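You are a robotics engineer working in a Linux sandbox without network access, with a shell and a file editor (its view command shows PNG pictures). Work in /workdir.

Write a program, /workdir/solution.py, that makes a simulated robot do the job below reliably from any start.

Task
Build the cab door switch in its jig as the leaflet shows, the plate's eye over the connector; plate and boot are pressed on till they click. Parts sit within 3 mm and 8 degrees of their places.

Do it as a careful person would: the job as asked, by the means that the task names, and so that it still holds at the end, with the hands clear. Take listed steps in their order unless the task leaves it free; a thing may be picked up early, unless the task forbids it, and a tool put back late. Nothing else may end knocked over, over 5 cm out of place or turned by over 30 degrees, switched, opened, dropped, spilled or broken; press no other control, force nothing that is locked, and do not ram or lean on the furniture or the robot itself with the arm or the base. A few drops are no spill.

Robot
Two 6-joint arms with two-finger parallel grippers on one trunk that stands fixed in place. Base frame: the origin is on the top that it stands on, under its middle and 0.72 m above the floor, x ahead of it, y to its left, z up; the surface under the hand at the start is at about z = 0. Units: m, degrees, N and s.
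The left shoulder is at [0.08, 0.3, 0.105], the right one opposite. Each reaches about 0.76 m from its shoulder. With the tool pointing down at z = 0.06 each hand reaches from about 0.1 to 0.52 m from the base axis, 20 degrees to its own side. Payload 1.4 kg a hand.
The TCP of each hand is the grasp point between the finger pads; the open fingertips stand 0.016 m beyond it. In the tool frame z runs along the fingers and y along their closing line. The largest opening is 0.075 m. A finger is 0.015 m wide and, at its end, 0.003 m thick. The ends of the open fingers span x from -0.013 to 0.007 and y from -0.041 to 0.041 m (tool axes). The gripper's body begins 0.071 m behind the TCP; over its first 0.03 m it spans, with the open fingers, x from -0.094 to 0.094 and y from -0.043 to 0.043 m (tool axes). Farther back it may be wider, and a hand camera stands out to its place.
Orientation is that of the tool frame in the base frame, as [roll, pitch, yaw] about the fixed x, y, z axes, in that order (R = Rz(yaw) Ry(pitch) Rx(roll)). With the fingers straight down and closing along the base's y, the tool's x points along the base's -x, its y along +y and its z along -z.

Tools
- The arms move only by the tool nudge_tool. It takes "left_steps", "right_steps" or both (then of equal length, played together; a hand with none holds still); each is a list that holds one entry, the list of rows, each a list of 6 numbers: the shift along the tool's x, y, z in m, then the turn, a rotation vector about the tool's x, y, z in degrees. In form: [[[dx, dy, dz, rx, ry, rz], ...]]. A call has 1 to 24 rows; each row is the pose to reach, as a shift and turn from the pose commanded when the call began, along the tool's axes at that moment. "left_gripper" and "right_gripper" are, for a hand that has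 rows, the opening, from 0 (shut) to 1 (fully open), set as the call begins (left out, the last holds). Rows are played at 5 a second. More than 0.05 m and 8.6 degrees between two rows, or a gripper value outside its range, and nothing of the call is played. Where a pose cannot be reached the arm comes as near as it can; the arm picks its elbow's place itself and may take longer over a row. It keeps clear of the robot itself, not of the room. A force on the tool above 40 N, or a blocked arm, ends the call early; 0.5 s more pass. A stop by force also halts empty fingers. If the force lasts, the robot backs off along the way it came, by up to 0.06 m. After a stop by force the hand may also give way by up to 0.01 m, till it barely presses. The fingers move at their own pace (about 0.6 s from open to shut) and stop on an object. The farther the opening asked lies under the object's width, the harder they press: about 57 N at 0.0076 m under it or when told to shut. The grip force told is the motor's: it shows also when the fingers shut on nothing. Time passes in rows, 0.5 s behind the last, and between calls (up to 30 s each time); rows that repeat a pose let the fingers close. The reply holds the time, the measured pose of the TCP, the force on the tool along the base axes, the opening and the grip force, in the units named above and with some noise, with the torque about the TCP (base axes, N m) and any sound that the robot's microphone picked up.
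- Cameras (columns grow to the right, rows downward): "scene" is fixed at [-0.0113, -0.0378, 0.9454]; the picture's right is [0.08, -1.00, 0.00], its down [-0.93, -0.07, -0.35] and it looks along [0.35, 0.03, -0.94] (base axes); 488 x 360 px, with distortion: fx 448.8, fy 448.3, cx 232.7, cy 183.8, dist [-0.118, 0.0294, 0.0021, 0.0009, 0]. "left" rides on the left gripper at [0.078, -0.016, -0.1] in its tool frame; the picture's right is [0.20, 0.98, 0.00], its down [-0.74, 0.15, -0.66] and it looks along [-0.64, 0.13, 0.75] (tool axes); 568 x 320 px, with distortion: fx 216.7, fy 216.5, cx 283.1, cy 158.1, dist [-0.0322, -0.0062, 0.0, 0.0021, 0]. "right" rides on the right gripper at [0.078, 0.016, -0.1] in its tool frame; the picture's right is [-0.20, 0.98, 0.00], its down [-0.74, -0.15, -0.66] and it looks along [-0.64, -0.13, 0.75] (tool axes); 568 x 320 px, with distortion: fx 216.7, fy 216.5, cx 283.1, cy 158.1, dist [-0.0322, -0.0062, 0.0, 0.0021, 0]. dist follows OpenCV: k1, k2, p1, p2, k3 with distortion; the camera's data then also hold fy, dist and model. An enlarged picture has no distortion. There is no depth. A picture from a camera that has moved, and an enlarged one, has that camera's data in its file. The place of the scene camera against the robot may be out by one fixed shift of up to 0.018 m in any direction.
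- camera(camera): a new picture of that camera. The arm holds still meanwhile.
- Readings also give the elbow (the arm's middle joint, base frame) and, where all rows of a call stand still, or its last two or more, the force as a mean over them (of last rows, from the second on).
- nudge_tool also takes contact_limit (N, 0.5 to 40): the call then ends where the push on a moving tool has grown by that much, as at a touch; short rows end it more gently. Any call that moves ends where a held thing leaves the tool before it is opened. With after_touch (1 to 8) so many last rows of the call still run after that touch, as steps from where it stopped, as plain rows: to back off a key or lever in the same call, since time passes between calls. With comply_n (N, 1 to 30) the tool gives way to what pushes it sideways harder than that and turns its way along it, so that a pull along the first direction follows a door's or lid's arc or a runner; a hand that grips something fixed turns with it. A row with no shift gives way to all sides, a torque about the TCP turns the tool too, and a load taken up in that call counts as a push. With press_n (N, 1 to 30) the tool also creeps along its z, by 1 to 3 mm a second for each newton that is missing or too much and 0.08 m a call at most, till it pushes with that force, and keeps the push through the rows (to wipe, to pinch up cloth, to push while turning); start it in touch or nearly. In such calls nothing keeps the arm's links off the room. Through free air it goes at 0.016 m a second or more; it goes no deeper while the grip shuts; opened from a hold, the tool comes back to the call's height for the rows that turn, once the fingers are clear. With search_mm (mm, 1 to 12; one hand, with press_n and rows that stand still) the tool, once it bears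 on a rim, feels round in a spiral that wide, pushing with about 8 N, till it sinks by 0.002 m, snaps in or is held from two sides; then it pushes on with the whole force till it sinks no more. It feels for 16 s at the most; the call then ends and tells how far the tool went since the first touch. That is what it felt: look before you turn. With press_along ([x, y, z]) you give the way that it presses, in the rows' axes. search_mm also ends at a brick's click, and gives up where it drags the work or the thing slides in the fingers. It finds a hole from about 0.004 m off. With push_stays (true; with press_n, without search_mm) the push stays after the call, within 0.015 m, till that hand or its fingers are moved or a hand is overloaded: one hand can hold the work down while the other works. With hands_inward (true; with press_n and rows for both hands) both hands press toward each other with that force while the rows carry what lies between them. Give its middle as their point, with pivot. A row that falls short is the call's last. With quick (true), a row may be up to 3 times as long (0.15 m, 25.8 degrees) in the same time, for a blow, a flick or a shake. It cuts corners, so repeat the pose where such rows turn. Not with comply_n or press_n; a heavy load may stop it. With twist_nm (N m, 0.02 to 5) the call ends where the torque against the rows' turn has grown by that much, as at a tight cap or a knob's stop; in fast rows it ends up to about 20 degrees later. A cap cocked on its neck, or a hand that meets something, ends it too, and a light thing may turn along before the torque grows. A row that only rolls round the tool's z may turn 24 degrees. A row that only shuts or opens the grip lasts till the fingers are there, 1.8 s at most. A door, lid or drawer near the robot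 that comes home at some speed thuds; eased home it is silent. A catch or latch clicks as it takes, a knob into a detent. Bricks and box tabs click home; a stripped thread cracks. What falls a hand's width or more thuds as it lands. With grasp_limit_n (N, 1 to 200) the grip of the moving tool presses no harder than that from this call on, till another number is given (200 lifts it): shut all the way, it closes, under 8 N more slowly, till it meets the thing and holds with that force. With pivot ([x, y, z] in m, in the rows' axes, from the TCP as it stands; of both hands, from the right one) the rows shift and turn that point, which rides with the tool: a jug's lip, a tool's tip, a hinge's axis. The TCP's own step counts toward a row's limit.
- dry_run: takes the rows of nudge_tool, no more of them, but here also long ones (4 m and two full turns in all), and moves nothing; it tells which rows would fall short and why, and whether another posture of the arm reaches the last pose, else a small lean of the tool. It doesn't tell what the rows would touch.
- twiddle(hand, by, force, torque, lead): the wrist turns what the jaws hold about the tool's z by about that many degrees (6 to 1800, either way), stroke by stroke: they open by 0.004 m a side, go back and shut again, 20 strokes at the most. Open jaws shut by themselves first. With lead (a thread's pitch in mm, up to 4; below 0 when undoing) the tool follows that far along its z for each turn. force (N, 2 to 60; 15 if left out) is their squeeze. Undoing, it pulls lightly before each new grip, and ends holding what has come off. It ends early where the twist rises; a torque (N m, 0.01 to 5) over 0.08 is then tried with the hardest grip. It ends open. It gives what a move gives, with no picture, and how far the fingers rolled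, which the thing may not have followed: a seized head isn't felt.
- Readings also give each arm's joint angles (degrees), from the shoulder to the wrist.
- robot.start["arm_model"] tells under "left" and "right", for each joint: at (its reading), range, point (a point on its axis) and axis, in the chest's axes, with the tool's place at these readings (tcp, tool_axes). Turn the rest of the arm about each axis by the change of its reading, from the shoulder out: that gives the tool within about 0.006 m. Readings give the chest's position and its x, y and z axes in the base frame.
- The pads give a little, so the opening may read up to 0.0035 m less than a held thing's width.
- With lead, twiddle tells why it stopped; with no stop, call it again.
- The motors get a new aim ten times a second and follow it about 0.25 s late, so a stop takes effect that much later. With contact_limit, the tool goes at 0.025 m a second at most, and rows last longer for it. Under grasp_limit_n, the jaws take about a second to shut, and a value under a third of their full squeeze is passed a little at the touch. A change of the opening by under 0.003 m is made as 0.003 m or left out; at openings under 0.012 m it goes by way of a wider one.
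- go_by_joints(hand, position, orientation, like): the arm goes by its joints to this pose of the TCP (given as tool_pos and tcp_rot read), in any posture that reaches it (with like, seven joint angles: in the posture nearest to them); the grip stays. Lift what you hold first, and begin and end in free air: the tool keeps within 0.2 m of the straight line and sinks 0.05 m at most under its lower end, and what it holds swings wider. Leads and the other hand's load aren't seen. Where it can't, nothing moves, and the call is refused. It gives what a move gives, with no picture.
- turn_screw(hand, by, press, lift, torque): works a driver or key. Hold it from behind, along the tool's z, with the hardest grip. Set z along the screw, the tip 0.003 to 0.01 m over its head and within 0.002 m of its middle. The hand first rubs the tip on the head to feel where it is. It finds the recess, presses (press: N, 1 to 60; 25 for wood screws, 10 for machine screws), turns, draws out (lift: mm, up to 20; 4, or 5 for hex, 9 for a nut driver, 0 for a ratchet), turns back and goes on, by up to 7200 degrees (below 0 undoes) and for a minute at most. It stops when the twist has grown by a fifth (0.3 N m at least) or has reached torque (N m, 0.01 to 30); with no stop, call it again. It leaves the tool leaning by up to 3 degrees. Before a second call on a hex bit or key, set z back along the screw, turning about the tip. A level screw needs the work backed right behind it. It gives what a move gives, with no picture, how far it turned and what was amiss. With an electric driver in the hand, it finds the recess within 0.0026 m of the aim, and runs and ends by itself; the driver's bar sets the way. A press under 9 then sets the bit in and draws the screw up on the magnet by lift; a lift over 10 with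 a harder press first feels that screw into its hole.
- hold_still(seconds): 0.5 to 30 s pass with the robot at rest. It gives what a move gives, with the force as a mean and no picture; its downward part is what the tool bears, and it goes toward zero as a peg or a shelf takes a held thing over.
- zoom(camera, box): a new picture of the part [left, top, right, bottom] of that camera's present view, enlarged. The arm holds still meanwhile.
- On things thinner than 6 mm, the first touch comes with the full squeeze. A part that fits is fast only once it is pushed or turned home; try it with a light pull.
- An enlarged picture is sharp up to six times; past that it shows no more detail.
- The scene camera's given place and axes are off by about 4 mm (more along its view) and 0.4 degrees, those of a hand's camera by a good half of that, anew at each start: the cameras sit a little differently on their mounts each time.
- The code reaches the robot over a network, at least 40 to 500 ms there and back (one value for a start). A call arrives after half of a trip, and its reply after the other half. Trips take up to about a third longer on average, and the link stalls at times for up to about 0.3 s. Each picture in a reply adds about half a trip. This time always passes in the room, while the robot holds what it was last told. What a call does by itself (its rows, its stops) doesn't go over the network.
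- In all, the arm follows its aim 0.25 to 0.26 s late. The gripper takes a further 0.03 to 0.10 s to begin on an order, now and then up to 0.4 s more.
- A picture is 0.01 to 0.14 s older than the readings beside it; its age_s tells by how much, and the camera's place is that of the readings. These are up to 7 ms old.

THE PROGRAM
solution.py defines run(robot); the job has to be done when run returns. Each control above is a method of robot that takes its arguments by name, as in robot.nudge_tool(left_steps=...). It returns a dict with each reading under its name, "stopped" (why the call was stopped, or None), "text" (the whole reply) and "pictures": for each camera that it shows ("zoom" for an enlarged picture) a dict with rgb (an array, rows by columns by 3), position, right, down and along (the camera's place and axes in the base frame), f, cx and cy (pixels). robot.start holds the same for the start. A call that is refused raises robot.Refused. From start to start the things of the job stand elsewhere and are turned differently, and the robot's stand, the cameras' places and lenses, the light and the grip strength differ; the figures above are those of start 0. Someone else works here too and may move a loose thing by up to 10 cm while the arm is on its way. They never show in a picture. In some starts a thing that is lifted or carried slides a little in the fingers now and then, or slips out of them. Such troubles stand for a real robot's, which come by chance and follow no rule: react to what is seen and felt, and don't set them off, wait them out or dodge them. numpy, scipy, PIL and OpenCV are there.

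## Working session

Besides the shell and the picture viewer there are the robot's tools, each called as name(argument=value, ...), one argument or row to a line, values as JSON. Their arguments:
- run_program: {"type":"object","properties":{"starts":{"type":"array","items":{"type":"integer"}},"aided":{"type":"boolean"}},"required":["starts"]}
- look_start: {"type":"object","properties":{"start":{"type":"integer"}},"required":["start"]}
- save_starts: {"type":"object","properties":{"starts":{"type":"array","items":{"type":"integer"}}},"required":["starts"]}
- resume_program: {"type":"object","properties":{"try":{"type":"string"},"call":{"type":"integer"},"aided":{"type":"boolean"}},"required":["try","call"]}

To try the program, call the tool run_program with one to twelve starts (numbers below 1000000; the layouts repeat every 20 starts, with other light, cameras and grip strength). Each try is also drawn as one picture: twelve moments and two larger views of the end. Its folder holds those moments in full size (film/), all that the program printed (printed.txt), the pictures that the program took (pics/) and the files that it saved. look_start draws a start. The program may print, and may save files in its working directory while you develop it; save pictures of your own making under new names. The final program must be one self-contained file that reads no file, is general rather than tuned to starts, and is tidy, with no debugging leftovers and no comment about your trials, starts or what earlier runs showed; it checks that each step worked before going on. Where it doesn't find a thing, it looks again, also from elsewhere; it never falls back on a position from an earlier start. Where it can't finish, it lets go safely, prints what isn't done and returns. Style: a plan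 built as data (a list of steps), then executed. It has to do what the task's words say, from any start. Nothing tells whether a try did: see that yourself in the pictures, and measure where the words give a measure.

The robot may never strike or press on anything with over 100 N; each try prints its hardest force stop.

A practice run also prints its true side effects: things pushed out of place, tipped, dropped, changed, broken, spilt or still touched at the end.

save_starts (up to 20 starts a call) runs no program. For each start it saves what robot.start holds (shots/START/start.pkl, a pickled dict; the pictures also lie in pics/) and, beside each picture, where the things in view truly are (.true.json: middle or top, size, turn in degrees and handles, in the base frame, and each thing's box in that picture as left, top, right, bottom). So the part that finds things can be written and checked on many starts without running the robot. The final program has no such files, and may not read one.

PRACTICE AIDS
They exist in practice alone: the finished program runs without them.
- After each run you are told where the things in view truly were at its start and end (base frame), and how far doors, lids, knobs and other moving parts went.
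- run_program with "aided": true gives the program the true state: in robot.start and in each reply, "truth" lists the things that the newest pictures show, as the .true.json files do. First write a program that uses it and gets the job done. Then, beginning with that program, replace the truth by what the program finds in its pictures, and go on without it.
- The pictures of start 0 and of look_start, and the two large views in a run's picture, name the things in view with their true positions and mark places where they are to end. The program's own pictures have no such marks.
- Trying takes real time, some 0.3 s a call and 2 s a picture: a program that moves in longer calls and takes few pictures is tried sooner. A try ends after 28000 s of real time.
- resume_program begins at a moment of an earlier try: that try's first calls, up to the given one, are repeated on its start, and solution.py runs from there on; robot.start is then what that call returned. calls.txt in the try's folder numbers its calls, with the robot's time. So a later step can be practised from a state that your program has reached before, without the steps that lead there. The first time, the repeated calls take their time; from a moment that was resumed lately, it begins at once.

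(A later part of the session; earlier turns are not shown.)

```bash
cd /workdir && ls -la . src dev && wc -l src/*.py dev/*.py && cat src/a_geometry.py src/b_shapes.py
```

```text
.:
total 92
drwxr-xr-x 10 agent agent  4096 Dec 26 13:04 .
drwxr-xr-x 22 root  root   4096 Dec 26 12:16 ..
drwxr-xr-x  2 agent agent  4096 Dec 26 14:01 __pycache__
drwxr-xr-x  2 agent agent  4096 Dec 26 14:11 dev
drwxr-xr-x  2 agent agent  4096 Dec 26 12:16 pics
drwxr-xr-x 35 agent agent  4096 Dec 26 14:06 runs
drwxr-xr-x 22 agent agent  4096 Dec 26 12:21 shots
-rw-r--r--  1 agent agent 53013 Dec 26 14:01 solution.py
drwxr-xr-x  2 agent agent  4096 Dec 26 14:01 src
drwxr-xr-x  3 agent agent  4096 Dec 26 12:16 start0
drwxr-xr-x  2 agent agent  4096 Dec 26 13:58 tmp

dev:
total 88
drwxr-xr-x  2 agent agent 4096 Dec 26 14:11 .
drwxr-xr-x 10 agent agent 4096 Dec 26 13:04 ..
-rw-r--r--  1 agent agent  547 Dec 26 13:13 aid.py
-rw-r--r--  1 agent agent 2696 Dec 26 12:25 base0.py
-rw-r--r--  1 agent agent  965 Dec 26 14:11 data.py
-rw-r--r--  1 agent agent 6216 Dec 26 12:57 dims.py
-rw-r--r--  1 agent agent  779 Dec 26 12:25 e1.py
-rw-r--r--  1 agent agent 1710 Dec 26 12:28 e2.py
-rw-r--r--  1 agent agent 1932 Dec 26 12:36 e3.py
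-rw-r--r--  1 agent agent 1629 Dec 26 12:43 e4.py
-rw-r--r--  1 agent agent  873 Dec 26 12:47 e5.py
-rw-r--r--  1 agent agent 3465 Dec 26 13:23 fake.py
-rw-r--r--  1 agent agent  934 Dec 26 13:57 hist.py
-rw-r--r--  1 agent agent 1500 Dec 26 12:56 lib.py
-rwxr-xr-x  1 agent agent  177 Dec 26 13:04 mk.sh
-rw-r--r--  1 agent agent 1612 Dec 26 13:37 rec.py
-rw-r--r--  1 agent agent  154 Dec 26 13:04 t1.py
-rw-r--r--  1 agent agent  734 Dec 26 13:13 t2.py
-rw-r--r--  1 agent agent 1576 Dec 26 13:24 t3.py
-rw-r--r--  1 agent agent  760 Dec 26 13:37 t4.py
-rw-r--r--  1 agent agent  386 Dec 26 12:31 util.py

src:
total 76
drwxr-xr-x  2 agent agent  4096 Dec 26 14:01 .
drwxr-xr-x 10 agent agent  4096 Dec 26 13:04 ..
-rw-r--r--  1 agent agent  2003 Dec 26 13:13 a_geometry.py
-rw-r--r--  1 agent agent  4757 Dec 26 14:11 b_shapes.py
-rw-r--r--  1 agent agent  9734 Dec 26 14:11 c_fit.py
-rw-r--r--  1 agent agent  5489 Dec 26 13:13 d_parts.py
-rw-r--r--  1 agent agent  9719 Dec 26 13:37 e_arm.py
-rw-r--r--  1 agent agent  6556 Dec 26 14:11 f_bench.py
-rw-r--r--  1 agent agent 12900 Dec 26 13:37 h_job.py
   83 src/a_geometry.py
  101 src/b_shapes.py
  190 src/c_fit.py
  130 src/d_parts.py
  208 src/e_arm.py
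  131 src/f_bench.py
  241 src/h_job.py
    8 dev/aid.py
   49 dev/base0.py
   19 dev/data.py
  116 dev/dims.py
   15 dev/e1.py
   30 dev/e2.py
   41 dev/e3.py
   34 dev/e4.py
   20 dev/e5.py
   69 dev/fake.py
   14 dev/hist.py
   33 dev/lib.py
   33 dev/rec.py
    4 dev/t1.py
   14 dev/t2.py
   26 dev/t3.py
   14 dev/t4.py
   10 dev/util.py
 1633 total
import copy
import itertools
from dataclasses import dataclass, field
from functools import lru_cache

import cv2
import numpy as np
from scipy.optimize import least_squares
from scipy.spatial import ConvexHull
from scipy.spatial.transform import Rotation

MM = 1e-3
DEG = np.pi / 180
STEP = np.repeat([MM, DEG], 3)
X, Y, Z = np.eye(3)


# ---------------------------------------------------------------- poses (4 x 4 matrices)

def unit(v):
    return v / np.maximum(np.linalg.norm(v, axis=-1, keepdims=True), 1e-12)


def turn(vector):
    return cv2.Rodrigues(np.asarray(vector, float))[0]


def turn_vector(R):
    return Rotation.from_matrix(R).as_rotvec()


def turn_onto(a, b):
    """The smallest rotation that takes direction a to direction b."""
    axis = np.cross(a, b)
    if np.linalg.norm(axis) < 1e-9:
        axis = np.cross(a, [0.48, 0.6, 0.64])
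    return turn(unit(axis) * angle(a, b))


def angle(a, b):
    return np.arctan2(np.linalg.norm(np.cross(a, b)), np.dot(a, b))


def bearing(v):
    return np.arctan2(v[1], v[0])


def wrap(a):
    return (a + np.pi) % (2 * np.pi) - np.pi


def pose(position=(0, 0, 0), R=np.eye(3)):
    T = np.eye(4)
    T[:3, :3], T[:3, 3] = R, position
    return T


def inv(T):
    return pose(-T[:3, :3].T @ T[:3, 3], T[:3, :3].T)


def apply(T, points):
    return np.asarray(points, float) @ T[:3, :3].T + T[:3, 3]


def shifted(T, shift):
    return pose(T[:3, 3] + shift, T[:3, :3])


def moved(T, step):
    """T shifted by step[:3] and turned about its own origin by step[3:], in the outer axes."""
    return pose(T[:3, 3] + step[:3], turn(step[3:]) @ T[:3, :3])


def difference(A, B):
    """The step with moved(B, step) == A."""
    return np.r_[A[:3, 3] - B[:3, 3], turn_vector(A[:3, :3] @ B[:3, :3].T)]


def hand_axes(heading, pitch=0.0, roll=0.0):
    """Fingers down, camera looking towards heading; pitch swings the fingertips that way."""
    return turn(heading * Z) @ turn(-pitch * Y) @ turn(roll * X) @ np.diag([-1.0, 1, -1])


# ---------------------------------------------------------------- shapes

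class Shape:
    """The edges, round outlines and convex pieces of a thing. Built in mm, kept in m.

    An edge point shows where its two faces look to different sides of the line of sight; a sharp
    edge is given two opposite faces, so that it always shows.
    """

    def __init__(self, spacing=1.5):
        self.spacing = spacing
        self.edges = np.zeros((0, 4, 3))
        self.round = np.zeros((0, 6))
        self.corners = np.zeros((0, 3))
        self.solids = []

    @property
    def middle(self):
        return (self.corners.min(axis=0) + self.corners.max(axis=0)) / 2

    def shares(self, length):
        n = max(2, int(round(length / self.spacing)))
        return (np.arange(n)[:, None] + 0.5) / n

    def add(self, points, tangents, faces):
        self.edges = np.vstack([self.edges, np.stack(np.broadcast_arrays(points * MM, unit(tangents), *faces), 1)])

    def line(self, *corners, faces=(Z, -Z)):
        for a, b in zip(np.array(corners, float), np.array(corners[1:], float)):
            self.add(a + self.shares(np.linalg.norm(b - a)) * (b - a), b - a, faces)

    def loop(self, outline, z):
        self.line(*[(x, y, z) for x, y in list(outline) + [outline[0]]])

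    def ring(self, radius, z, x=0.0, y=0.0, arc=(0, 360), slopes=((0, 1), (0, -1))):
        a = (arc[0] + (arc[1] - arc[0]) * self.shares(radius * (arc[1] - arc[0]) * DEG)) * DEG
        out = np.cos(a) * X + np.sin(a) * Y
        self.add([x, y, z] + radius * out, np.cross(Z, out), [nr * out + nz * Z for nr, nz in slopes])

    def solid(self, corners):
        corners = np.array(corners, float) * MM
        self.solids.append(np.unique(ConvexHull(corners).equations.round(7), axis=0))
        self.corners = np.vstack([self.corners, corners])

    def block(self, xs, ys, zs, edges=True):
        self.solid(list(itertools.product(xs, ys, zs)))
        if edges:
            outline = rectangle(xs, ys)
            for z in zs:
                self.loop(outline, z)
            for x, y in outline:
                self.line((x, y, zs[0]), (x, y, zs[1]))

    def post(self, profile, x=0.0, y=0.0):
        a = np.arange(16) * np.pi / 8
        self.solid([(x + r * np.cos(b), y + r * np.sin(b), z) for r, z in profile for b in a])

    def lathe(self, profile, x=0.0, y=0.0):
        """A convex body of revolution about an upright axis; profile is (radius, z) from the bottom up."""
        self.post(profile, x, y)
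        profile = np.array(profile, float)
        sides = np.diff(profile, axis=0)
        slopes = np.vstack([(0, -1), unit(sides[:, ::-1] * [1, -1]), (0, 1)])
        for k, (radius, z) in enumerate(profile):
            self.ring(radius, z, x, y, slopes=slopes[k:k + 2])
        for start, side, slope in zip(profile, sides, slopes[1:]):
            along = start + self.shares(np.linalg.norm(side)) * side
            self.round = np.vstack([self.round, np.c_[along * MM, np.tile([x * MM, y * MM, *slope], (len(along), 1))]])

    def outline(self, eye):
        """Edge points and their directions as seen from eye, and which of them show."""
        r, z, x, y, nr, nz = np.repeat(self.round, 2, axis=0).T
        cos = (r * nr - nz * (eye[2] - z)) / np.maximum(nr * np.hypot(eye[0] - x, eye[1] - y), 1e-9)
        a = np.arctan2(eye[1] - y, eye[0] - x) + np.arccos(np.clip(cos, -1, 1)) * np.tile([1, -1], len(self.round))
        rim = np.c_[x + r * np.cos(a), y + r * np.sin(a), z]
        along = unit(np.cross(np.c_[nr * np.cos(a), nr * np.sin(a), nz], rim - eye))
        points, tangents, first, second = self.edges.transpose(1, 0, 2)
        shows = (first * (eye - points)).sum(axis=1) * (second * (eye - points)).sum(axis=1) <= 0
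        return np.vstack([points, rim]), np.vstack([tangents, along]), np.r_[shows, np.abs(cos) < 1]

    def hides(self, eye, points, grow=-0.15 * MM):
        """Which points lie behind or inside the shape, grown by the given margin."""
        hidden = np.zeros(len(points), bool)
        for planes in self.solids:
            gap = planes[:, :3] @ eye + planes[:, 3] - grow
            rate = (points - eye) @ planes[:, :3].T
            t = -gap / np.where(np.abs(rate) < 1e-12, 1e-12, rate)
            enter = np.where(rate < 0, t, 0).max(axis=1)
            leave = np.where(rate >= 0, t, 1).min(axis=1)
            hidden |= enter < np.minimum(leave, 1)
        return hidden

    def gap_to(self, points):
        """A lower bound of each point's distance from the shape; negative inside."""
        return np.min([(points @ p[:, :3].T + p[:, 3]).max(axis=1) for p in self.solids], axis=0)


def rectangle(xs, ys):
    return [(xs[0], ys[0]), (xs[1], ys[0]), (xs[1], ys[1]), (xs[0], ys[1])]
```

```bash
cd /workdir && cat src/c_fit.py src/d_parts.py
```

```text
# ---------------------------------------------------------------- pictures and edge fitting

BORDER = 80


class View:
    """A picture with its camera's pose (x right, y down, z along the view)."""

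    def __init__(self, picture, camera):
        self.rgb = np.ascontiguousarray(picture["rgb"][:, :, :3])
        self.f, self.centre = picture["f"], np.array([picture["cx"], picture["cy"]])
        self.size = np.array(self.rgb.shape[1::-1])
        self.camera = camera
        self.blockers = []
        self.tone = np.log(self.rgb.astype(np.float32) + 20)
        self.blurs, self.maps = {}, {}

    @property
    def eye(self):
        return self.camera[:3, 3]

    def project(self, points):
        p = (np.asarray(points) - self.eye) @ self.camera[:3, :3]
        return self.centre + self.f * p[..., :2] / np.maximum(p[..., 2:], 1e-3)

    def rays(self, pixels):
        p = (np.atleast_2d(pixels) - self.centre) / self.f
        return unit(np.c_[p, np.ones(len(p))] @ self.camera[:3, :3].T)

    def on_level(self, pixels, z):
        """Where the pixels' rays meet the level plane at height z."""
        rays = self.rays(pixels)
        return self.eye + rays * (z - self.eye[2]) / np.minimum(rays[:, 2:], -1e-3)

    def inside(self, pixels, margin=3):
        return np.all((pixels > margin) & (pixels < self.size - 1 - margin), axis=-1)

    def open_to(self, points, anywhere=False):
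        """Which points are in the picture (or anywhere) with nothing known in front of them."""
        seen = self.inside(self.project(points)) | anywhere
        for shape, T, grow in self.blockers:
            back = inv(T)
            seen[seen] = ~shape.hides(apply(back, self.eye), apply(back, points[seen]), grow)
        return seen

    def scale(self, point):
        """Pixels per metre at a point."""
        return self.f / max((point - self.eye) @ self.camera[:3, 2], 0.02)

    def sample(self, pixels, blur=0.8):
        if blur not in self.blurs:
            self.blurs[blur] = cv2.GaussianBlur(self.tone, (0, 0), blur)
        flat = np.asarray(pixels, np.float32).reshape(len(pixels), -1, 2)
        tones = cv2.remap(self.blurs[blur], flat, None, cv2.INTER_LINEAR, borderMode=cv2.BORDER_REPLICATE)
        return tones.reshape(np.shape(pixels)[:-1] + (3,))

    def filled(self, point):
        """The view with the gaps of a wire coil near the point filled in, so that it shows as one body."""
        size = 2 * int(1.7 * MM * self.scale(point) + 1) + 1
        disc = cv2.getStructuringElement(cv2.MORPH_ELLIPSE, (size, size))
        tone = cv2.GaussianBlur(self.tone[:, :, 0], (0, 0), 0.6)
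        closed, opened = (cv2.morphologyEx(tone, way, disc) for way in (cv2.MORPH_CLOSE, cv2.MORPH_OPEN))
        wiry = cv2.morphologyEx(np.minimum(closed - opened, 0.4), cv2.MORPH_CLOSE, disc)
        view = copy.copy(self)
        view.tone, view.blurs, view.maps = np.dstack([0.6 * closed, 1.5 * wiry, 0 * wiry]), {}, {}
        return view

    def edge_maps(self, scale):
        """How clear an edge of each of eight directions is near each pixel, at about a pixel a mm."""
        shrink = 1 / max(1, round(scale * MM / 0.65) / 2)
        if shrink not in self.maps:
            tone = cv2.resize(self.tone, None, fx=shrink, fy=shrink, interpolation=cv2.INTER_AREA)
            tone = cv2.GaussianBlur(tone, (0, 0), 0.7)
            gx, gy = (cv2.Sobel(tone, -1, dx, 1 - dx, scale=0.25) for dx in (1, 0))
            a, b = (gx * gx - gy * gy).sum(axis=2), 2 * (gx * gy).sum(axis=2)
            size = np.hypot(a, b) ** 0.5
            strength = np.clip((size - 0.025) / 0.12, 0, 1) * (size / (cv2.dilate(size, np.ones((3, 3))) + 1e-6))
            maps = [cv2.dilate(strength * ((1 + np.cos(np.arctan2(b, a) - k * np.pi / 4)) / 2) ** 4, np.ones((3, 3)))
                    for k in range(8)]
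            maps = np.array(maps, np.float32) - 0.5 * np.roll(maps, 4, axis=0).astype(np.float32)
            self.maps[shrink] = np.pad(maps, ((0, 0), (BORDER, BORDER), (BORDER, BORDER)))
        return shrink, self.maps[shrink]

    def edges_of(self, shape, T, anywhere=False):
        """The shape's visible edge points: indices, places, pixels and normals in the picture."""
        eye = apply(inv(T), self.eye)
        points, tangents, seen = shape.outline(eye)
        seen[seen] = ~shape.hides(eye, points[seen])
        index = np.flatnonzero(seen)
        index = index[self.open_to(apply(T, points[index]), anywhere)]
        places = apply(T, points[index])
        pixels = self.project(places)
        along = unit(self.project(places + 1e-4 * tangents[index] @ T[:3, :3].T) - pixels)
        return index, places, pixels, along[:, ::-1] * [1, -1]

    def steps(self, pixels, normals, reach, keep=4):
        """Offsets and strengths of the clearest steps in tone along each normal."""
        blur = 0.8 if reach < 10 else 1.5
        offsets = np.arange(-np.ceil(reach) - 2, np.ceil(reach) + 3)
        along = normals[:, ::-1] * [1, -1]
        line = pixels[:, None] + offsets[:, None] * normals[:, None]
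        lanes = [self.sample(line + k * blur * along[:, None], blur) for k in (-2, 0, 2)]
        tones = sum(lanes) / 3
        across = np.linalg.norm(tones[:, 2:] - tones[:, :-2], axis=2) * blur
        sideways = np.linalg.norm(lanes[2] - lanes[0], axis=2)[:, 1:-1] / 2
        before, mid, after = across[:, :-2], across[:, 1:-1], across[:, 2:]
        peak = (mid > before) & (mid >= after) & (mid > 1.5 * sideways[:, 1:-1]) & (mid > 0.035)
        where = offsets[2:-2] + 0.5 * (before - after) / np.minimum(before - 2 * mid + after, -1e-9)
        strength = np.where(peak, mid, 0)
        best = np.argsort(-strength, axis=1)[:, :keep]
        return np.take_along_axis(where, best, 1), np.take_along_axis(strength, best, 1)


@dataclass
class Fit:
    pose: np.ndarray
    score: float = 0.0
    seen: int = 0
    information: np.ndarray = field(default_factory=lambda: np.zeros((6, 6)))


def match(where, strength, offset, width):
    """For each edge point the likeliest step near its present offset, and a weight for it."""
    likely = np.minimum(strength / 0.25, 1) ** 0.7 * np.exp(-0.5 * ((where - offset[:, None]) / width) ** 2)
    best = likely.argmax(axis=1)[:, None]
    return np.take_along_axis(where, best, 1)[:, 0], np.take_along_axis(likely, best, 1)[:, 0]


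def fit_shape(shape, views, guess, spread, reaches=(4, 2, 1, 0.6), prior=None):
    """Fits a shape's edges to the views.

    spread says how far each of the six coordinates may stray from the prior (the guess if none
    is given), or is a 6 x 6 information matrix. reaches are the search widths in mm, round by
    round. The score is the share of edge points that found a step in the picture.
    """
    prior = guess if prior is None else prior
    hold = spread if np.ndim(spread) == 2 else np.diag(1 / np.square(spread))
    T, result = guess, Fit(guess)
    for reach in reaches:
        parts = []
        for view in views:
            _, places, pixels, normals = view.edges_of(shape, T)
            if len(places) < 8:
                continue
            scale = view.scale(T[:3, 3])
            p = (places - view.eye) @ view.camera[:3, :3]
            depth = -(normals * p[:, :2]).sum(axis=1) / p[:, 2]
            push = view.f / p[:, 2:] * np.c_[normals, depth] @ view.camera[:3, :3].T
            width = max(reach * MM * scale, 2.0)
            parts.append((np.c_[push, np.cross(places - T[:3, 3], push)], width, scale,
                          *view.steps(pixels, normals, width)))
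        if not parts:
            return Fit(guess)
        step, off = np.zeros(6), difference(T, prior)
        for narrow in (0.6, 0.45, 0.35):
            information, pull = np.zeros((6, 6)), np.zeros(6)
            for J, width, scale, where, strength in parts:
                target, weight = match(where, strength, J @ step, narrow * width)
                weight = weight / (3 * max(narrow * width, 0.2 * MM * scale)) ** 2
                information += J.T @ (J * weight[:, None])
                pull += J.T @ (weight * target)
            step = np.linalg.solve(information + hold, pull - hold @ off)
        T = moved(T, step)
        hits = np.concatenate([
            ((np.abs(where - (J @ step)[:, None]) < max(0.3 * MM * scale, 0.9)) & (strength > 0.05)).any(axis=1)
            for J, width, scale, where, strength in parts])
        result = Fit(T, float(hits.mean()), len(hits), information)
    return result


def scan(shape, view, poses, reach, keep=3):
    """Slides the shape's outline over the view, level, from each pose; gives the best (score, pose) pairs."""
    found = []
    for T in poses:
        middle = apply(T, shape.middle)
        _, _, pixels, normals = view.edges_of(shape, T, anywhere=True)
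        if len(pixels) < 12:
            continue
        shrink, maps = view.edge_maps(view.scale(middle))
        span = int(min(reach * view.scale(middle) * shrink + 2, BORDER - 1))
        windows = np.lib.stride_tricks.sliding_window_view(maps, (2 * span + 1,) * 2, axis=(1, 2))
        bins = np.round(np.arctan2(normals[:, 1], normals[:, 0]) / (np.pi / 8)).astype(int) % 8
        u, v = (np.round((pixels + 0.5) * shrink - 0.5).astype(int) + BORDER - span).T
        near = (u >= 0) & (u < windows.shape[2]) & (v >= 0) & (v < windows.shape[1])
        total = windows[bins[near], v[near], u[near]].sum(axis=0)
        v, u = np.unravel_index(cv2.GaussianBlur(total, (0, 0), 0.8).argmax(), total.shape)
        place = view.on_level(view.project(middle) + np.array([u - span, v - span]) / shrink, middle[2])[0]
        found.append((total[v, u] / len(pixels), shifted(T, place - middle)))
    return sorted(found, key=lambda item: -item[0])[:keep]


# ---------------------------------------------------------------- the jig, the parts and the hand

def jig_shape():
    """Origin under the middle of the base, x towards the pocket's narrow end."""
    s = Shape(2.5)
    s.block((-60, 60), (-36.15, 36.15), (0, 9.8))
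    for x, y in itertools.product((-51.35, 51.35), (-27.2, 27.2)):
        s.lathe([(4, 9.8), (4, 13.3)], x, y)
    outer, mouth = rectangle((-28.85, 34.05), (-24, 24)), rectangle((-20.95, 26.15), (-16, 16))
    for outline, z in ((outer, 9.8), (outer, 25), (mouth, 25), (rectangle((-19.45, 24.65), (-14.5, 14.5)), 23.3)):
        s.loop(outline, z)
    for k in range(4):
        s.line((*outer[k], 9.8), (*outer[k], 25))
        s.solid([(*corner, z) for corner in (outer[k], outer[k - 1], mouth[k], mouth[k - 1]) for z in (9.8, 25)])
    for k in (-1, 1):
        s.line((24.65, k * 9.7, 22.7), (10.1, k * 9.7, 22.7), (10.1, k * 14.5, 22.7))
    return s


def housing_shape():
    """Origin under the bore, x towards the connector."""
    s = Shape()
    s.block((-13.85, 13.85), (-13.85, 13.85), (0, 35.8))
    s.block((13.85, 29.7), (-8.9, 8.9), (0.2, 18.3))
    s.ring(9.55, 35.8)
    s.ring(8.3, 34.4)
    s.line(*[(29.7, y, z) for y, z in ((-7.3, 1.8), (7.3, 1.8), (7.3, 16.7), (-7.3, 16.7), (-7.3, 1.8))])
    return s


def spring_shape():
    s = Shape(1.0)
    s.lathe([(6.8, 0.5), (6.8, 24.6)])
    return s


def plunger_shape():
    s = Shape(1.0)
    s.lathe([(4.2, 0), (4.2, 6.5)])
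    s.lathe([(8.1, 6.5), (8.1, 10.1)])
    s.lathe([(6, 10.1), (6, 28.3), (5.6, 29.6), (4.7, 30.6), (3.4, 31)])
    return s


def plate_shape():
    """Origin on the underside in the middle of the collar, x towards the eye."""
    s = Shape(1.3)
    nose = [(42.3 + 11.15 * np.cos(a), 11.15 * np.sin(a)) for a in np.linspace(-78, 78, 9) * DEG]
    body = [nose[-1], (14, 16.65), (-17.1, 16.65), (-17.1, -16.65), (14, -16.65), nose[0]]
    s.solid([(x, y, z) for x, y in body + nose for z in (0, 2)])
    for z in (0, 2):
        s.line(*[(x, y, z) for x, y in body])
        s.ring(11.15, z, 42.3, arc=(-78, 78))
    s.ring(3.1, 2, 42.3)
    s.ring(6.55, 7.1)
    s.lathe([(9, 2), (9, 5.5), (7.6, 7.1)])
    for k in (-1, 1):
        s.line(*[(x, k * 17.05, z) for x, z in ((-9, 0), (-9, -9.4), (9, -9.4), (9, 0))])
        s.block((-9, 9), (k * 15.5, k * 17.05), (-9.4, 0), edges=False)
    return s


def boot_shape():
    s = Shape(1.0)
    s.lathe([(12.9, 0), (12.9, 8), (12.2, 11.2), (10, 14.8)])
    s.lathe([(10, 14.8), (10.5, 15.8), (7.4, 21.6), (6, 22)])
    return s


@lru_cache(maxsize=None)
def hand_shape(opening):
    """The hand in the tool frame, with the fingers this many mm apart."""
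    s = Shape()
    for k in (-1, 1):
        def at(*corners):
            return [(x, k * (opening / 2 + 0.2 + y), z) for x, y, z in corners]
        s.line(*at((5.6, 2.75, 15), (5.95, 7.3, -11.5), (5.8, 23.5, -50)))
        s.line(*at((5.6, 0.2, 15.7), (5.6, 2.2, 15.7)))
        knee = [(5.8, 0, -11.5), (5.8, 7.2, -11.5), (-41, 1.5, -11.5), (-41, 6, -11.5)]
        s.solid(at(*knee, (5.5, 0, 15.7), (5.5, 2.5, 15.7), (-5, 0, 15.7), (-5, 2.5, 15.7)))
        s.solid(at(*knee, *[(x, y, z) for x in (5.7, -95) for y in (3, 23.4) for z in (-53, -71)]))
    s.block((-95, 18), (-45, 45), (-101, -62), edges=False)
    s.block((-95, -10), (-32, 32), (-200, -101), edges=False)
    return s


def hand_points(opening):
    """Points all over the hand, the camera and the wrist, in the tool frame."""
    fingers = [(x, k * (opening / MM / 2 + y), z)
               for z, far, thick in ((16, -5, 3), (11, -12, 4), (6, -18, 5), (0, -26, 6), (-11, -41, 8), (-30, -65, 15), (-53, -95, 24))
               for x in np.linspace(6, far, 4) for y in (0, thick) for k in (-1, 1)]
    body = itertools.product((-95, -55, -20, 18), (-45, 0, 45), (-65, -101))
    camera = itertools.product((68, 98), (-32, 32), (-92, -130))
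    wrist = itertools.product((-95, -10), (-32, 32), (-150, -200))
    return np.array([*fingers, *body, *camera, *wrist]) * MM


@dataclass(eq=False)
class Part:
    """Lengths are in m, heights in the part's own frame unless said otherwise."""
    name: str
    shape: Shape
    width: float              # between the pads
    tips: float               # height of the fingertips in the grip
    squeeze: float            # N
    headings: tuple           # of the hand in the grip, degrees; none for a round part
    rests: list               # (pitch, height) of the ways it lies on a level surface
    mouth: float              # its height over the housing's bottom where it begins to enter
    release: float            # ... where it is let go
    seat: float               # ... when it is home
    wiry: bool = False

    @property
    def round(self):
        return not self.headings

    def seen_in(self, view, T):
        return view.filled(T[:3, 3]) if self.wiry else view


UPRIGHT = (0, 0)
HOUSING = Part("housing", housing_shape(), 0.028, 0.023, 35, (0, 90, 180, 270), [UPRIGHT], 0.015, 0.0, 0.0)
SPRING = Part("spring", spring_shape(), 0.0136, 0.016, 15, (), [UPRIGHT], 0.036, 0.022, 0.006, wiry=True)
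PLUNGER = Part("plunger", plunger_shape(), 0.012, 0.019, 15, (), [UPRIGHT], 0.036, 0.026, 0.026)
PLATE = Part("plate", plate_shape(), 0.034, -0.007, 35, (0, 180), [(12 * DEG, 0.0111)], 0.057, 0.036, 0.036)
BOOT = Part("boot", boot_shape(), 0.026, 0.0025, 15, (), [UPRIGHT], 0.057, 0.038, 0.038)
PARTS = [HOUSING, SPRING, PLUNGER, PLATE, BOOT]
POCKET = pose([-0.0054, 0, 0.01])
```

```bash
cd /workdir && cat src/e_arm.py src/f_bench.py
```

```text
# ---------------------------------------------------------------- the arms

JOINTS = [0, 1, 3, 4, 5, 6]
APPROACH = np.array([1, 1, 1, -1, 1, 1])
RUN_UP = np.array([1.0, 1.8, 1.5, 1.5, 1.5, 1.5]) * DEG
EASE = (1, 1, 0.6, 0.3, 0.15, 0.05, 0)
SHAKE = np.r_[np.repeat(np.linspace(1.2, 0.1, 12), 2)[:23] * (-1) ** np.arange(23), 0] * DEG
DRAG = np.array([0.2, 0.62, 0.35, 0.3, 0.3, 0.3]) * DEG
STIFFNESS = np.array([80, 80, 80, 10, 10, 10])
TIP = 16 * MM


class Trouble(Exception):
    """Something did not go as planned."""


def camera_pose(picture):
    u, _, v = np.linalg.svd(np.c_[picture["right"], picture["down"], picture["along"]])
    return pose(picture["position"], u @ v)


class Arm:
    """One arm. Joint vectors are in the motors' readings; poses are true ones, as far as known."""

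    def __init__(self, robot, side):
        self.robot, self.side = robot, side
        self.sign = 1 if side == "left" else -1
        start = robot.start
        model, chest = start["arm_model"][side], np.array(start["chest position"])
        self.axes = unit(np.array(model["axis"])[JOINTS])
        self.points = np.array(model["point"])[JOINTS] + chest
        self.zero = np.array(model["at"])[JOINTS] * DEG
        self.limits = np.array(model["range"])[JOINTS].T * DEG
        u, _, v = np.linalg.svd(np.array(model["tool_axes"]).T)
        self.home = pose(model["tcp"] + chest, u @ v)
        self.base = self.points[0] * [1, 1, 0]
        self.offsets = np.zeros(6)
        self.fix = np.eye(4)
        self.lag = np.array([0.15, 0.55, 0.15, 0.15, 0.3, 0.25]) * DEG
        self.joints = self.zero
        self.take(start)
        self.aim = self.joints
        self.lens = start["pictures"][side]
        self.mount = inv(self.forward(self.joints)) @ camera_pose(self.lens)
        self.knows_fingers = False
        self.sightings = []

    # Kinematics

    def forward(self, joints, jacobian=False):
        T, axes, points = np.eye(4), [], []
        for axis, point, swing in zip(self.axes, self.points, joints - self.zero):
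            axes.append(T[:3, :3] @ axis)
            points.append(T[:3, :3] @ point + T[:3, 3])
            R = turn(axis * swing)
            T = T @ pose(point - R @ point, R)
        T = T @ self.home
        return (T, np.c_[np.cross(axes, T[:3, 3] - np.array(points)), axes].T) if jacobian else T

    def nearest(self, tool, joints=None):
        """The joint angles that bring the tool nearest to a pose, its place counting most."""
        if joints is None:
            joints = self.zero.copy()
            joints[0] += self.axes[0, 2] * bearing(apply(tool, [-0.045, 0, -0.13]) - self.base)
            joints[5] += self.axes[5, 2] * wrap(bearing(tool[:3, 1]) - bearing(self.forward(joints)[:3, 1]))
        goal, weights = inv(self.fix) @ tool, np.repeat([1, 0.1], 3)
        low, high = self.limits + [[DEG], [-DEG]]
        for _ in range(20):
            joints = np.clip(joints, low, high)
            T, J = self.forward(joints + self.offsets, True)
            J, miss = J * weights[:, None], difference(goal, T) * weights
            pull = J.T @ miss
            J = J * ~((joints <= low) & (pull < 0) | (joints >= high) & (pull > 0))
            step = np.linalg.solve(J.T @ J + (1e-6 + miss @ miss) * np.eye(6), J.T @ miss)
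            if np.abs(step).max() < 1e-4:
                break
            joints = joints + step * min(1, 0.5 / np.abs(step).max())
        return np.clip(joints, low, high)

    def tool_at(self, joints):
        return self.fix @ self.forward(joints + self.offsets)

    @property
    def tool(self):
        return self.tool_at(self.joints)

    def joints_for(self, tool):
        """The joint angles for a tool pose, or None where it is out of reach."""
        joints = self.nearest(tool)
        miss = difference(self.tool_at(joints), tool) / STEP
        return joints if np.abs(miss).max() < 0.3 else None

    def room(self, joints):
        """The least angle that any joint has left to its end."""
        return min((joints - self.limits[0]).min(), (self.limits[1] - joints).min())

    # Moving

    def take(self, reply):
        self.reply = reply
        read = pose(reply[self.side + "_tool_pos"],
                    Rotation.from_euler("xyz", reply[self.side + "_tcp_rot"], degrees=True).as_matrix())
        rough = np.array(reply[self.side + "_joint angles"])[JOINTS] * DEG
        T, J = self.forward(rough, True)
        J, miss = J / STEP[:, None], difference(read, T) / STEP
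        self.joints = rough + np.linalg.solve(J.T @ J + np.eye(6) / DEG ** 2, J.T @ miss)
        self.opening = reply[self.side + "_opening"]
        self.force = np.array(reply[self.side + "_contact_force"])

    def play(self, aims, opening=None, **options):
        """Sends joint aims as rows, and returns what the robot said."""
        said = ""
        if opening is not None:
            options[self.side + "_gripper"] = float(np.clip(opening / 0.075, 0, 1))
        for first in range(0, len(aims), 24):
            chunk, back = aims[first:first + 24], inv(self.forward(self.aim))
            rows = [(difference(back @ self.forward(aim), np.eye(4)) / np.repeat([1, DEG], 3)).tolist() for aim in chunk]
            reply = self.robot.nudge_tool(**{self.side + "_steps": [rows]}, **options)
            self.take(reply)
            said += reply["text"].lower()
            self.aim = chunk[-1]
            if reply["stopped"] or "short" in said or "press_n" in options:
                self.aim = self.joints
                break
        return said

    def spaced(self, waypoints, stride=0.03):
        """Joint aims through the waypoints, no farther apart than a row may be."""
        aims, last = [], self.aim
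        for goal in waypoints:
            step = self.forward(last, True)[1] @ (goal - last)
            other = self.forward(goal, True)[1] @ (goal - last)
            length = max(max(np.linalg.norm(s[:3]) / stride, np.linalg.norm(s[3:]) / (7 * DEG)) for s in (step, other))
            aims += list(np.linspace(last, goal, int(length) + 2)[1:])
            last = goal
        return aims

    def line(self, goal, joints, stride=0.012):
        """Joint angles along a straight line from where the joints put the tool."""
        start = self.tool_at(joints)
        step, path = difference(goal, start), []
        count = int(max(np.linalg.norm(step[:3]) / stride, np.linalg.norm(step[3:]) / (6 * DEG))) + 1
        for k in range(count):
            joints = self.nearest(moved(start, step * (k + 1) / count), joints)
            path.append(joints)
        return path

    def landing(self, joints, which=np.ones(6)):
        """Aims that run up to the joint angles from the usual side, so that friction acts as foreseen."""
        goal = np.where(which, joints + APPROACH * self.lag, self.aim)
        return [np.clip(goal - share * which * APPROACH * RUN_UP, *(self.limits + [[0.3 * DEG], [-0.3 * DEG]]))
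                for share in EASE]

    def land(self, joints, which=np.ones(6), by=(), **options):
        aims = self.landing(joints, which)
        self.play(self.spaced([*by, aims[0]]) + aims[1:], **options)
        self.aim = self.aim - 0.4 * which * np.clip(joints - self.joints, -3 * DEG, 3 * DEG)

    def settle(self, joints):
        """Shakes the joints ever more gently about the angles, so that they end with no friction loaded."""
        aims = [np.clip(joints - share * APPROACH, *(self.limits + [[0.3 * DEG], [-0.3 * DEG]])) for share in SHAKE]
        self.play(self.spaced(aims[:1])[:-1] + aims)
        self.aim = self.aim + 0.4 * (self.joints - self.aim)

    def pushing(self, joints, point, force):
        """The aim with which the arm, at these joint angles, pushes straight down on a point."""
        T, J = self.forward(joints, True)
        lever = point - self.tool_at(joints)[:3, 3]
        return joints + J.T @ np.r_[-force * Z, np.cross(lever, -force * Z)] / STIFFNESS

    def grip(self, opening, **options):
        self.play([self.aim] * 2, opening, **options)

    # Seeing

    def blocker(self):
        return hand_shape(round(self.opening / MM)), self.tool, 0.8 * MM

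    def picture(self, box):
        reply = self.robot.zoom(camera=self.side, box=[float(b) for b in box])
        view = View(reply["pictures"]["zoom"], self.tool @ self.mount)
        view.blockers = [self.blocker()]
        return view

    def look_at(self, points, margin=0.008):
        """An enlarged picture that holds the points."""
        p = apply(inv(self.tool @ self.mount), points)
        size = np.array(self.lens["rgb"].shape[1::-1], float)
        pixels = [self.lens["cx"], self.lens["cy"]] + self.lens["f"] * p[:, :2] / np.maximum(p[:, 2:], 0.03)
        pad = self.lens["f"] * margin / max(p[:, 2].mean(), 0.03)
        low, high = np.clip([pixels.min(axis=0) - pad, pixels.max(axis=0) + pad], 0, size)
        half = size * np.clip(((high - low) / size).max(), 1 / 6, 1) / 2
        centre = np.clip((low + high) / 2, half, size - half)
        return self.picture([*(centre - half), *(centre + half)])

    def find_own_fingers(self):
        """Corrects the camera's mount by where the fingers show."""
        fingers = hand_shape(round(self.opening / MM))
        view = self.look_at(apply(self.tool, fingers.edges[fingers.edges[:, 0, 2] > -0.03, 0]))
        view.camera, view.blockers = self.mount, []
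        spread = [3 * MM] * 3 + [0.15 * DEG] * 3
        fits = [fit_shape(fingers, [view], pose(x * X), spread, (6, 4, 2, 1, 0.6), np.eye(4)) for x in (-0.005, 0, 0.005)]
        best = max(fits, key=lambda fit: fit.score)
        if best.score > 0.5:
            self.mount = inv(best.pose) @ self.mount
        return best.score > 0.5


# ---------------------------------------------------------------- the bench: where things are

JIG = jig_shape()
TRAVEL_HEIGHT = 0.125


def green_patches(view):
    """The middles of the green patches that may be the jig's block, or a part of it."""
    r, g, b = cv2.GaussianBlur(view.rgb, (0, 0), 1).astype(float).transpose(2, 0, 1)
    count, labels = cv2.connectedComponents(((g > 1.15 * r + 3) & (g > 1.08 * b + 3)).astype(np.uint8))
    patches = []
    for label in np.flatnonzero(np.bincount(labels.ravel())[1:] > 300) + 1:
        points = view.on_level(np.argwhere(labels == label)[:, ::-1], 0.02)[:, :2]
        corners = cv2.boxPoints(cv2.minAreaRect((points / MM).astype(np.float32))) * MM
        short, long = sorted((corners[1] - corners[0], corners[2] - corners[1]), key=np.linalg.norm)
        x, y = corners.mean(axis=0)
        if 0.04 < np.linalg.norm(long) < 0.1 and np.linalg.norm(short) > 0.018 and 0.08 < x < 0.5 and abs(y) < 0.3:
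            patches.append(pose([x, y, 0], turn(bearing(long) * Z)))
    return patches


def fit_jig(view, guess, reach=0.05):
    """The jig's pose in a view whose camera may be off by some centimetres and degrees."""
    spread = np.array([10, 10, 10, 4, 4, 10]) * STEP
    starts = scan(JIG, view, [guess @ pose(R=turn(a * DEG * Z)) for a in range(-9, 10, 3)], reach)
    fits = [fit_shape(JIG, [view], T, spread, (6, 4, 3, 2, 1.2, 0.7)) for _, T in starts]
    return max(fits + [Fit(guess)], key=lambda fit: fit.score * min(fit.seen, 200))


class Bench:
    """The two arms and what they have seen of the bench."""

    def __init__(self, robot):
        self.arms = [Arm(robot, "right"), Arm(robot, "left")]
        self.jig = None
        self.views = []

    def other(self, arm):
        return self.arms[arm is self.arms[0]]

    # Moving about

    def route(self, arm, goal):
        """Joint angles on a way to the goal: up, across at a safe height, and down."""
        def raised(T):
            return shifted(T, max(TRAVEL_HEIGHT - T[2, 3], 0) * Z)
        path = arm.line(raised(arm.tool), arm.joints, 0.02)
        first, last = path[-1], arm.nearest(raised(goal))
        ends = [arm.tool_at(joints)[:3, 3] for joints in (first, last)]
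        count = int(max(np.linalg.norm(ends[1] - ends[0]) / 0.028, np.abs(last - first).max() / (6.5 * DEG))) + 1
        for share in np.arange(1, count + 1) / count:
            joints = first + share * (last - first)
            path.append(arm.nearest(pose(ends[0] + share * (ends[1] - ends[0]), arm.tool_at(joints)[:3, :3]), joints))
        return path + arm.line(goal, last, 0.02)

    def travel(self, arm, goal, **options):
        arm.fix = np.eye(4)
        *by, joints = self.route(arm, goal)
        arm.land(joints, by=by, **options)

    def park(self, arm, **options):
        goal = pose([0.24, 0.31 * arm.sign, TRAVEL_HEIGHT], hand_axes(0))
        if np.abs(difference(goal, arm.tool) / STEP).max() > 15:
            arm.fix = np.eye(4)
            arm.play(arm.spaced(self.route(arm, goal)), **options)

    # The jig, and the arms' errors as it shows them

    def sight_jig(self, arm, guesses):
        view = arm.look_at(np.vstack([apply(T, JIG.corners) for T in guesses]), 0.015)
        fit = fit_jig(view, guesses)
        if fit.score < 0.45:
            return False
        self.jig = fit.pose if self.jig is None else self.jig
        arm.sightings.append((arm.joints, inv(view.camera) @ fit.pose, fit.information))
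        self.calibrate()
        return True

    def calibrate(self):
        """Finds the jig's pose and the joints' offsets that agree best with all sightings."""
        def jig_pose(x):
            return pose(x[:3] * MM, turn(x[3] * DEG * Z))
        noise = np.diag((np.repeat([0.7, 0.3], 3) * STEP) ** 2)
        seen = [(k, arm, joints, arm.mount @ jig, np.linalg.cholesky(np.linalg.inv(noise + np.linalg.inv(information))).T)
                for k, arm in enumerate(self.arms) for joints, jig, information in arm.sightings]

        def misfit(x):
            offsets = x[4:].reshape(2, 6) * DEG
            errors = [weights @ difference(arm.forward(joints + offsets[k]) @ jig, jig_pose(x))
                      for k, arm, joints, jig, weights in seen]
            return np.concatenate([*errors, x[4:] / 2.5, x[2:3] / 0.3])
        start = np.r_[self.jig[:2, 3] / MM, 0, bearing(self.jig[:3, 0]) / DEG, *[arm.offsets / DEG for arm in self.arms]]
        x = least_squares(misfit, start, loss="soft_l1", f_scale=2.0, max_nfev=10).x
        self.jig = jig_pose(x)
        for arm, offsets in zip(self.arms, x[4:].reshape(2, 6) * DEG):
            arm.offsets, arm.fix = offsets, np.eye(4)

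    def sweep(self, arm, x, y, heading):
        """Takes the hand to a place and pictures the band of bench before its fingers."""
        self.travel(arm, pose([x, y, 0.135], hand_axes(heading)), opening=0.075)
        arm.knows_fingers = arm.knows_fingers or arm.find_own_fingers()
        height, width = arm.lens["rgb"].shape[:2]
        for left in (0.04, 0.46):
            self.views.append((arm, arm.joints, arm.picture([left * width, 0, (left + 0.5) * width, 0.5 * height])))

    def find_jig(self, arm):
        patches = sorted((T for _, _, view in self.views for T in green_patches(view)), key=lambda T: T[0, 3])
        for patch in patches[:6]:
            self.travel(arm, pose([0.25, patch[1, 3] + 0.02 * arm.sign, 0.135], hand_axes(-arm.sign * 90 * DEG)))
            for guess in green_patches(arm.look_at(patch[:3, 3] + 0.07 * np.array([X, -X, Y, -Y]))):
                if self.sight_jig(arm, [guess @ pose(R=turn(k * 90 * DEG * Z)) for k in range(4)]):
                    return
        raise Trouble("the jig is nowhere to be seen")

    def survey(self):
        for arm in self.arms:
            arm.play(arm.spaced(arm.line(pose([0.24, *arm.tool[1:3, 3]], arm.tool[:3, :3]), arm.joints, 0.03)))
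        for arm in self.arms[::-1]:
            self.park(self.other(arm))
            for y in (0.28, 0.17, 0.06):
                self.sweep(arm, 0.25, y * arm.sign, -arm.sign * 90 * DEG)
        self.find_jig(self.arms[0])
        for arm in self.arms:
            self.park(self.other(arm))
            for swing, height in ((50, 0.125), (-10, 0.085), (-75, 0.11))[len(arm.sightings):]:
                R = hand_axes(bearing(self.jig[:3, 3] - arm.base) - arm.sign * swing * DEG)
                self.travel(arm, pose(self.jig[:3, 3] + 0.02 * R[:, 0] + height * Z, R))
                print(self.sight_jig(arm, [self.jig]),end=' ')
        self.park(self.arms[1])
```

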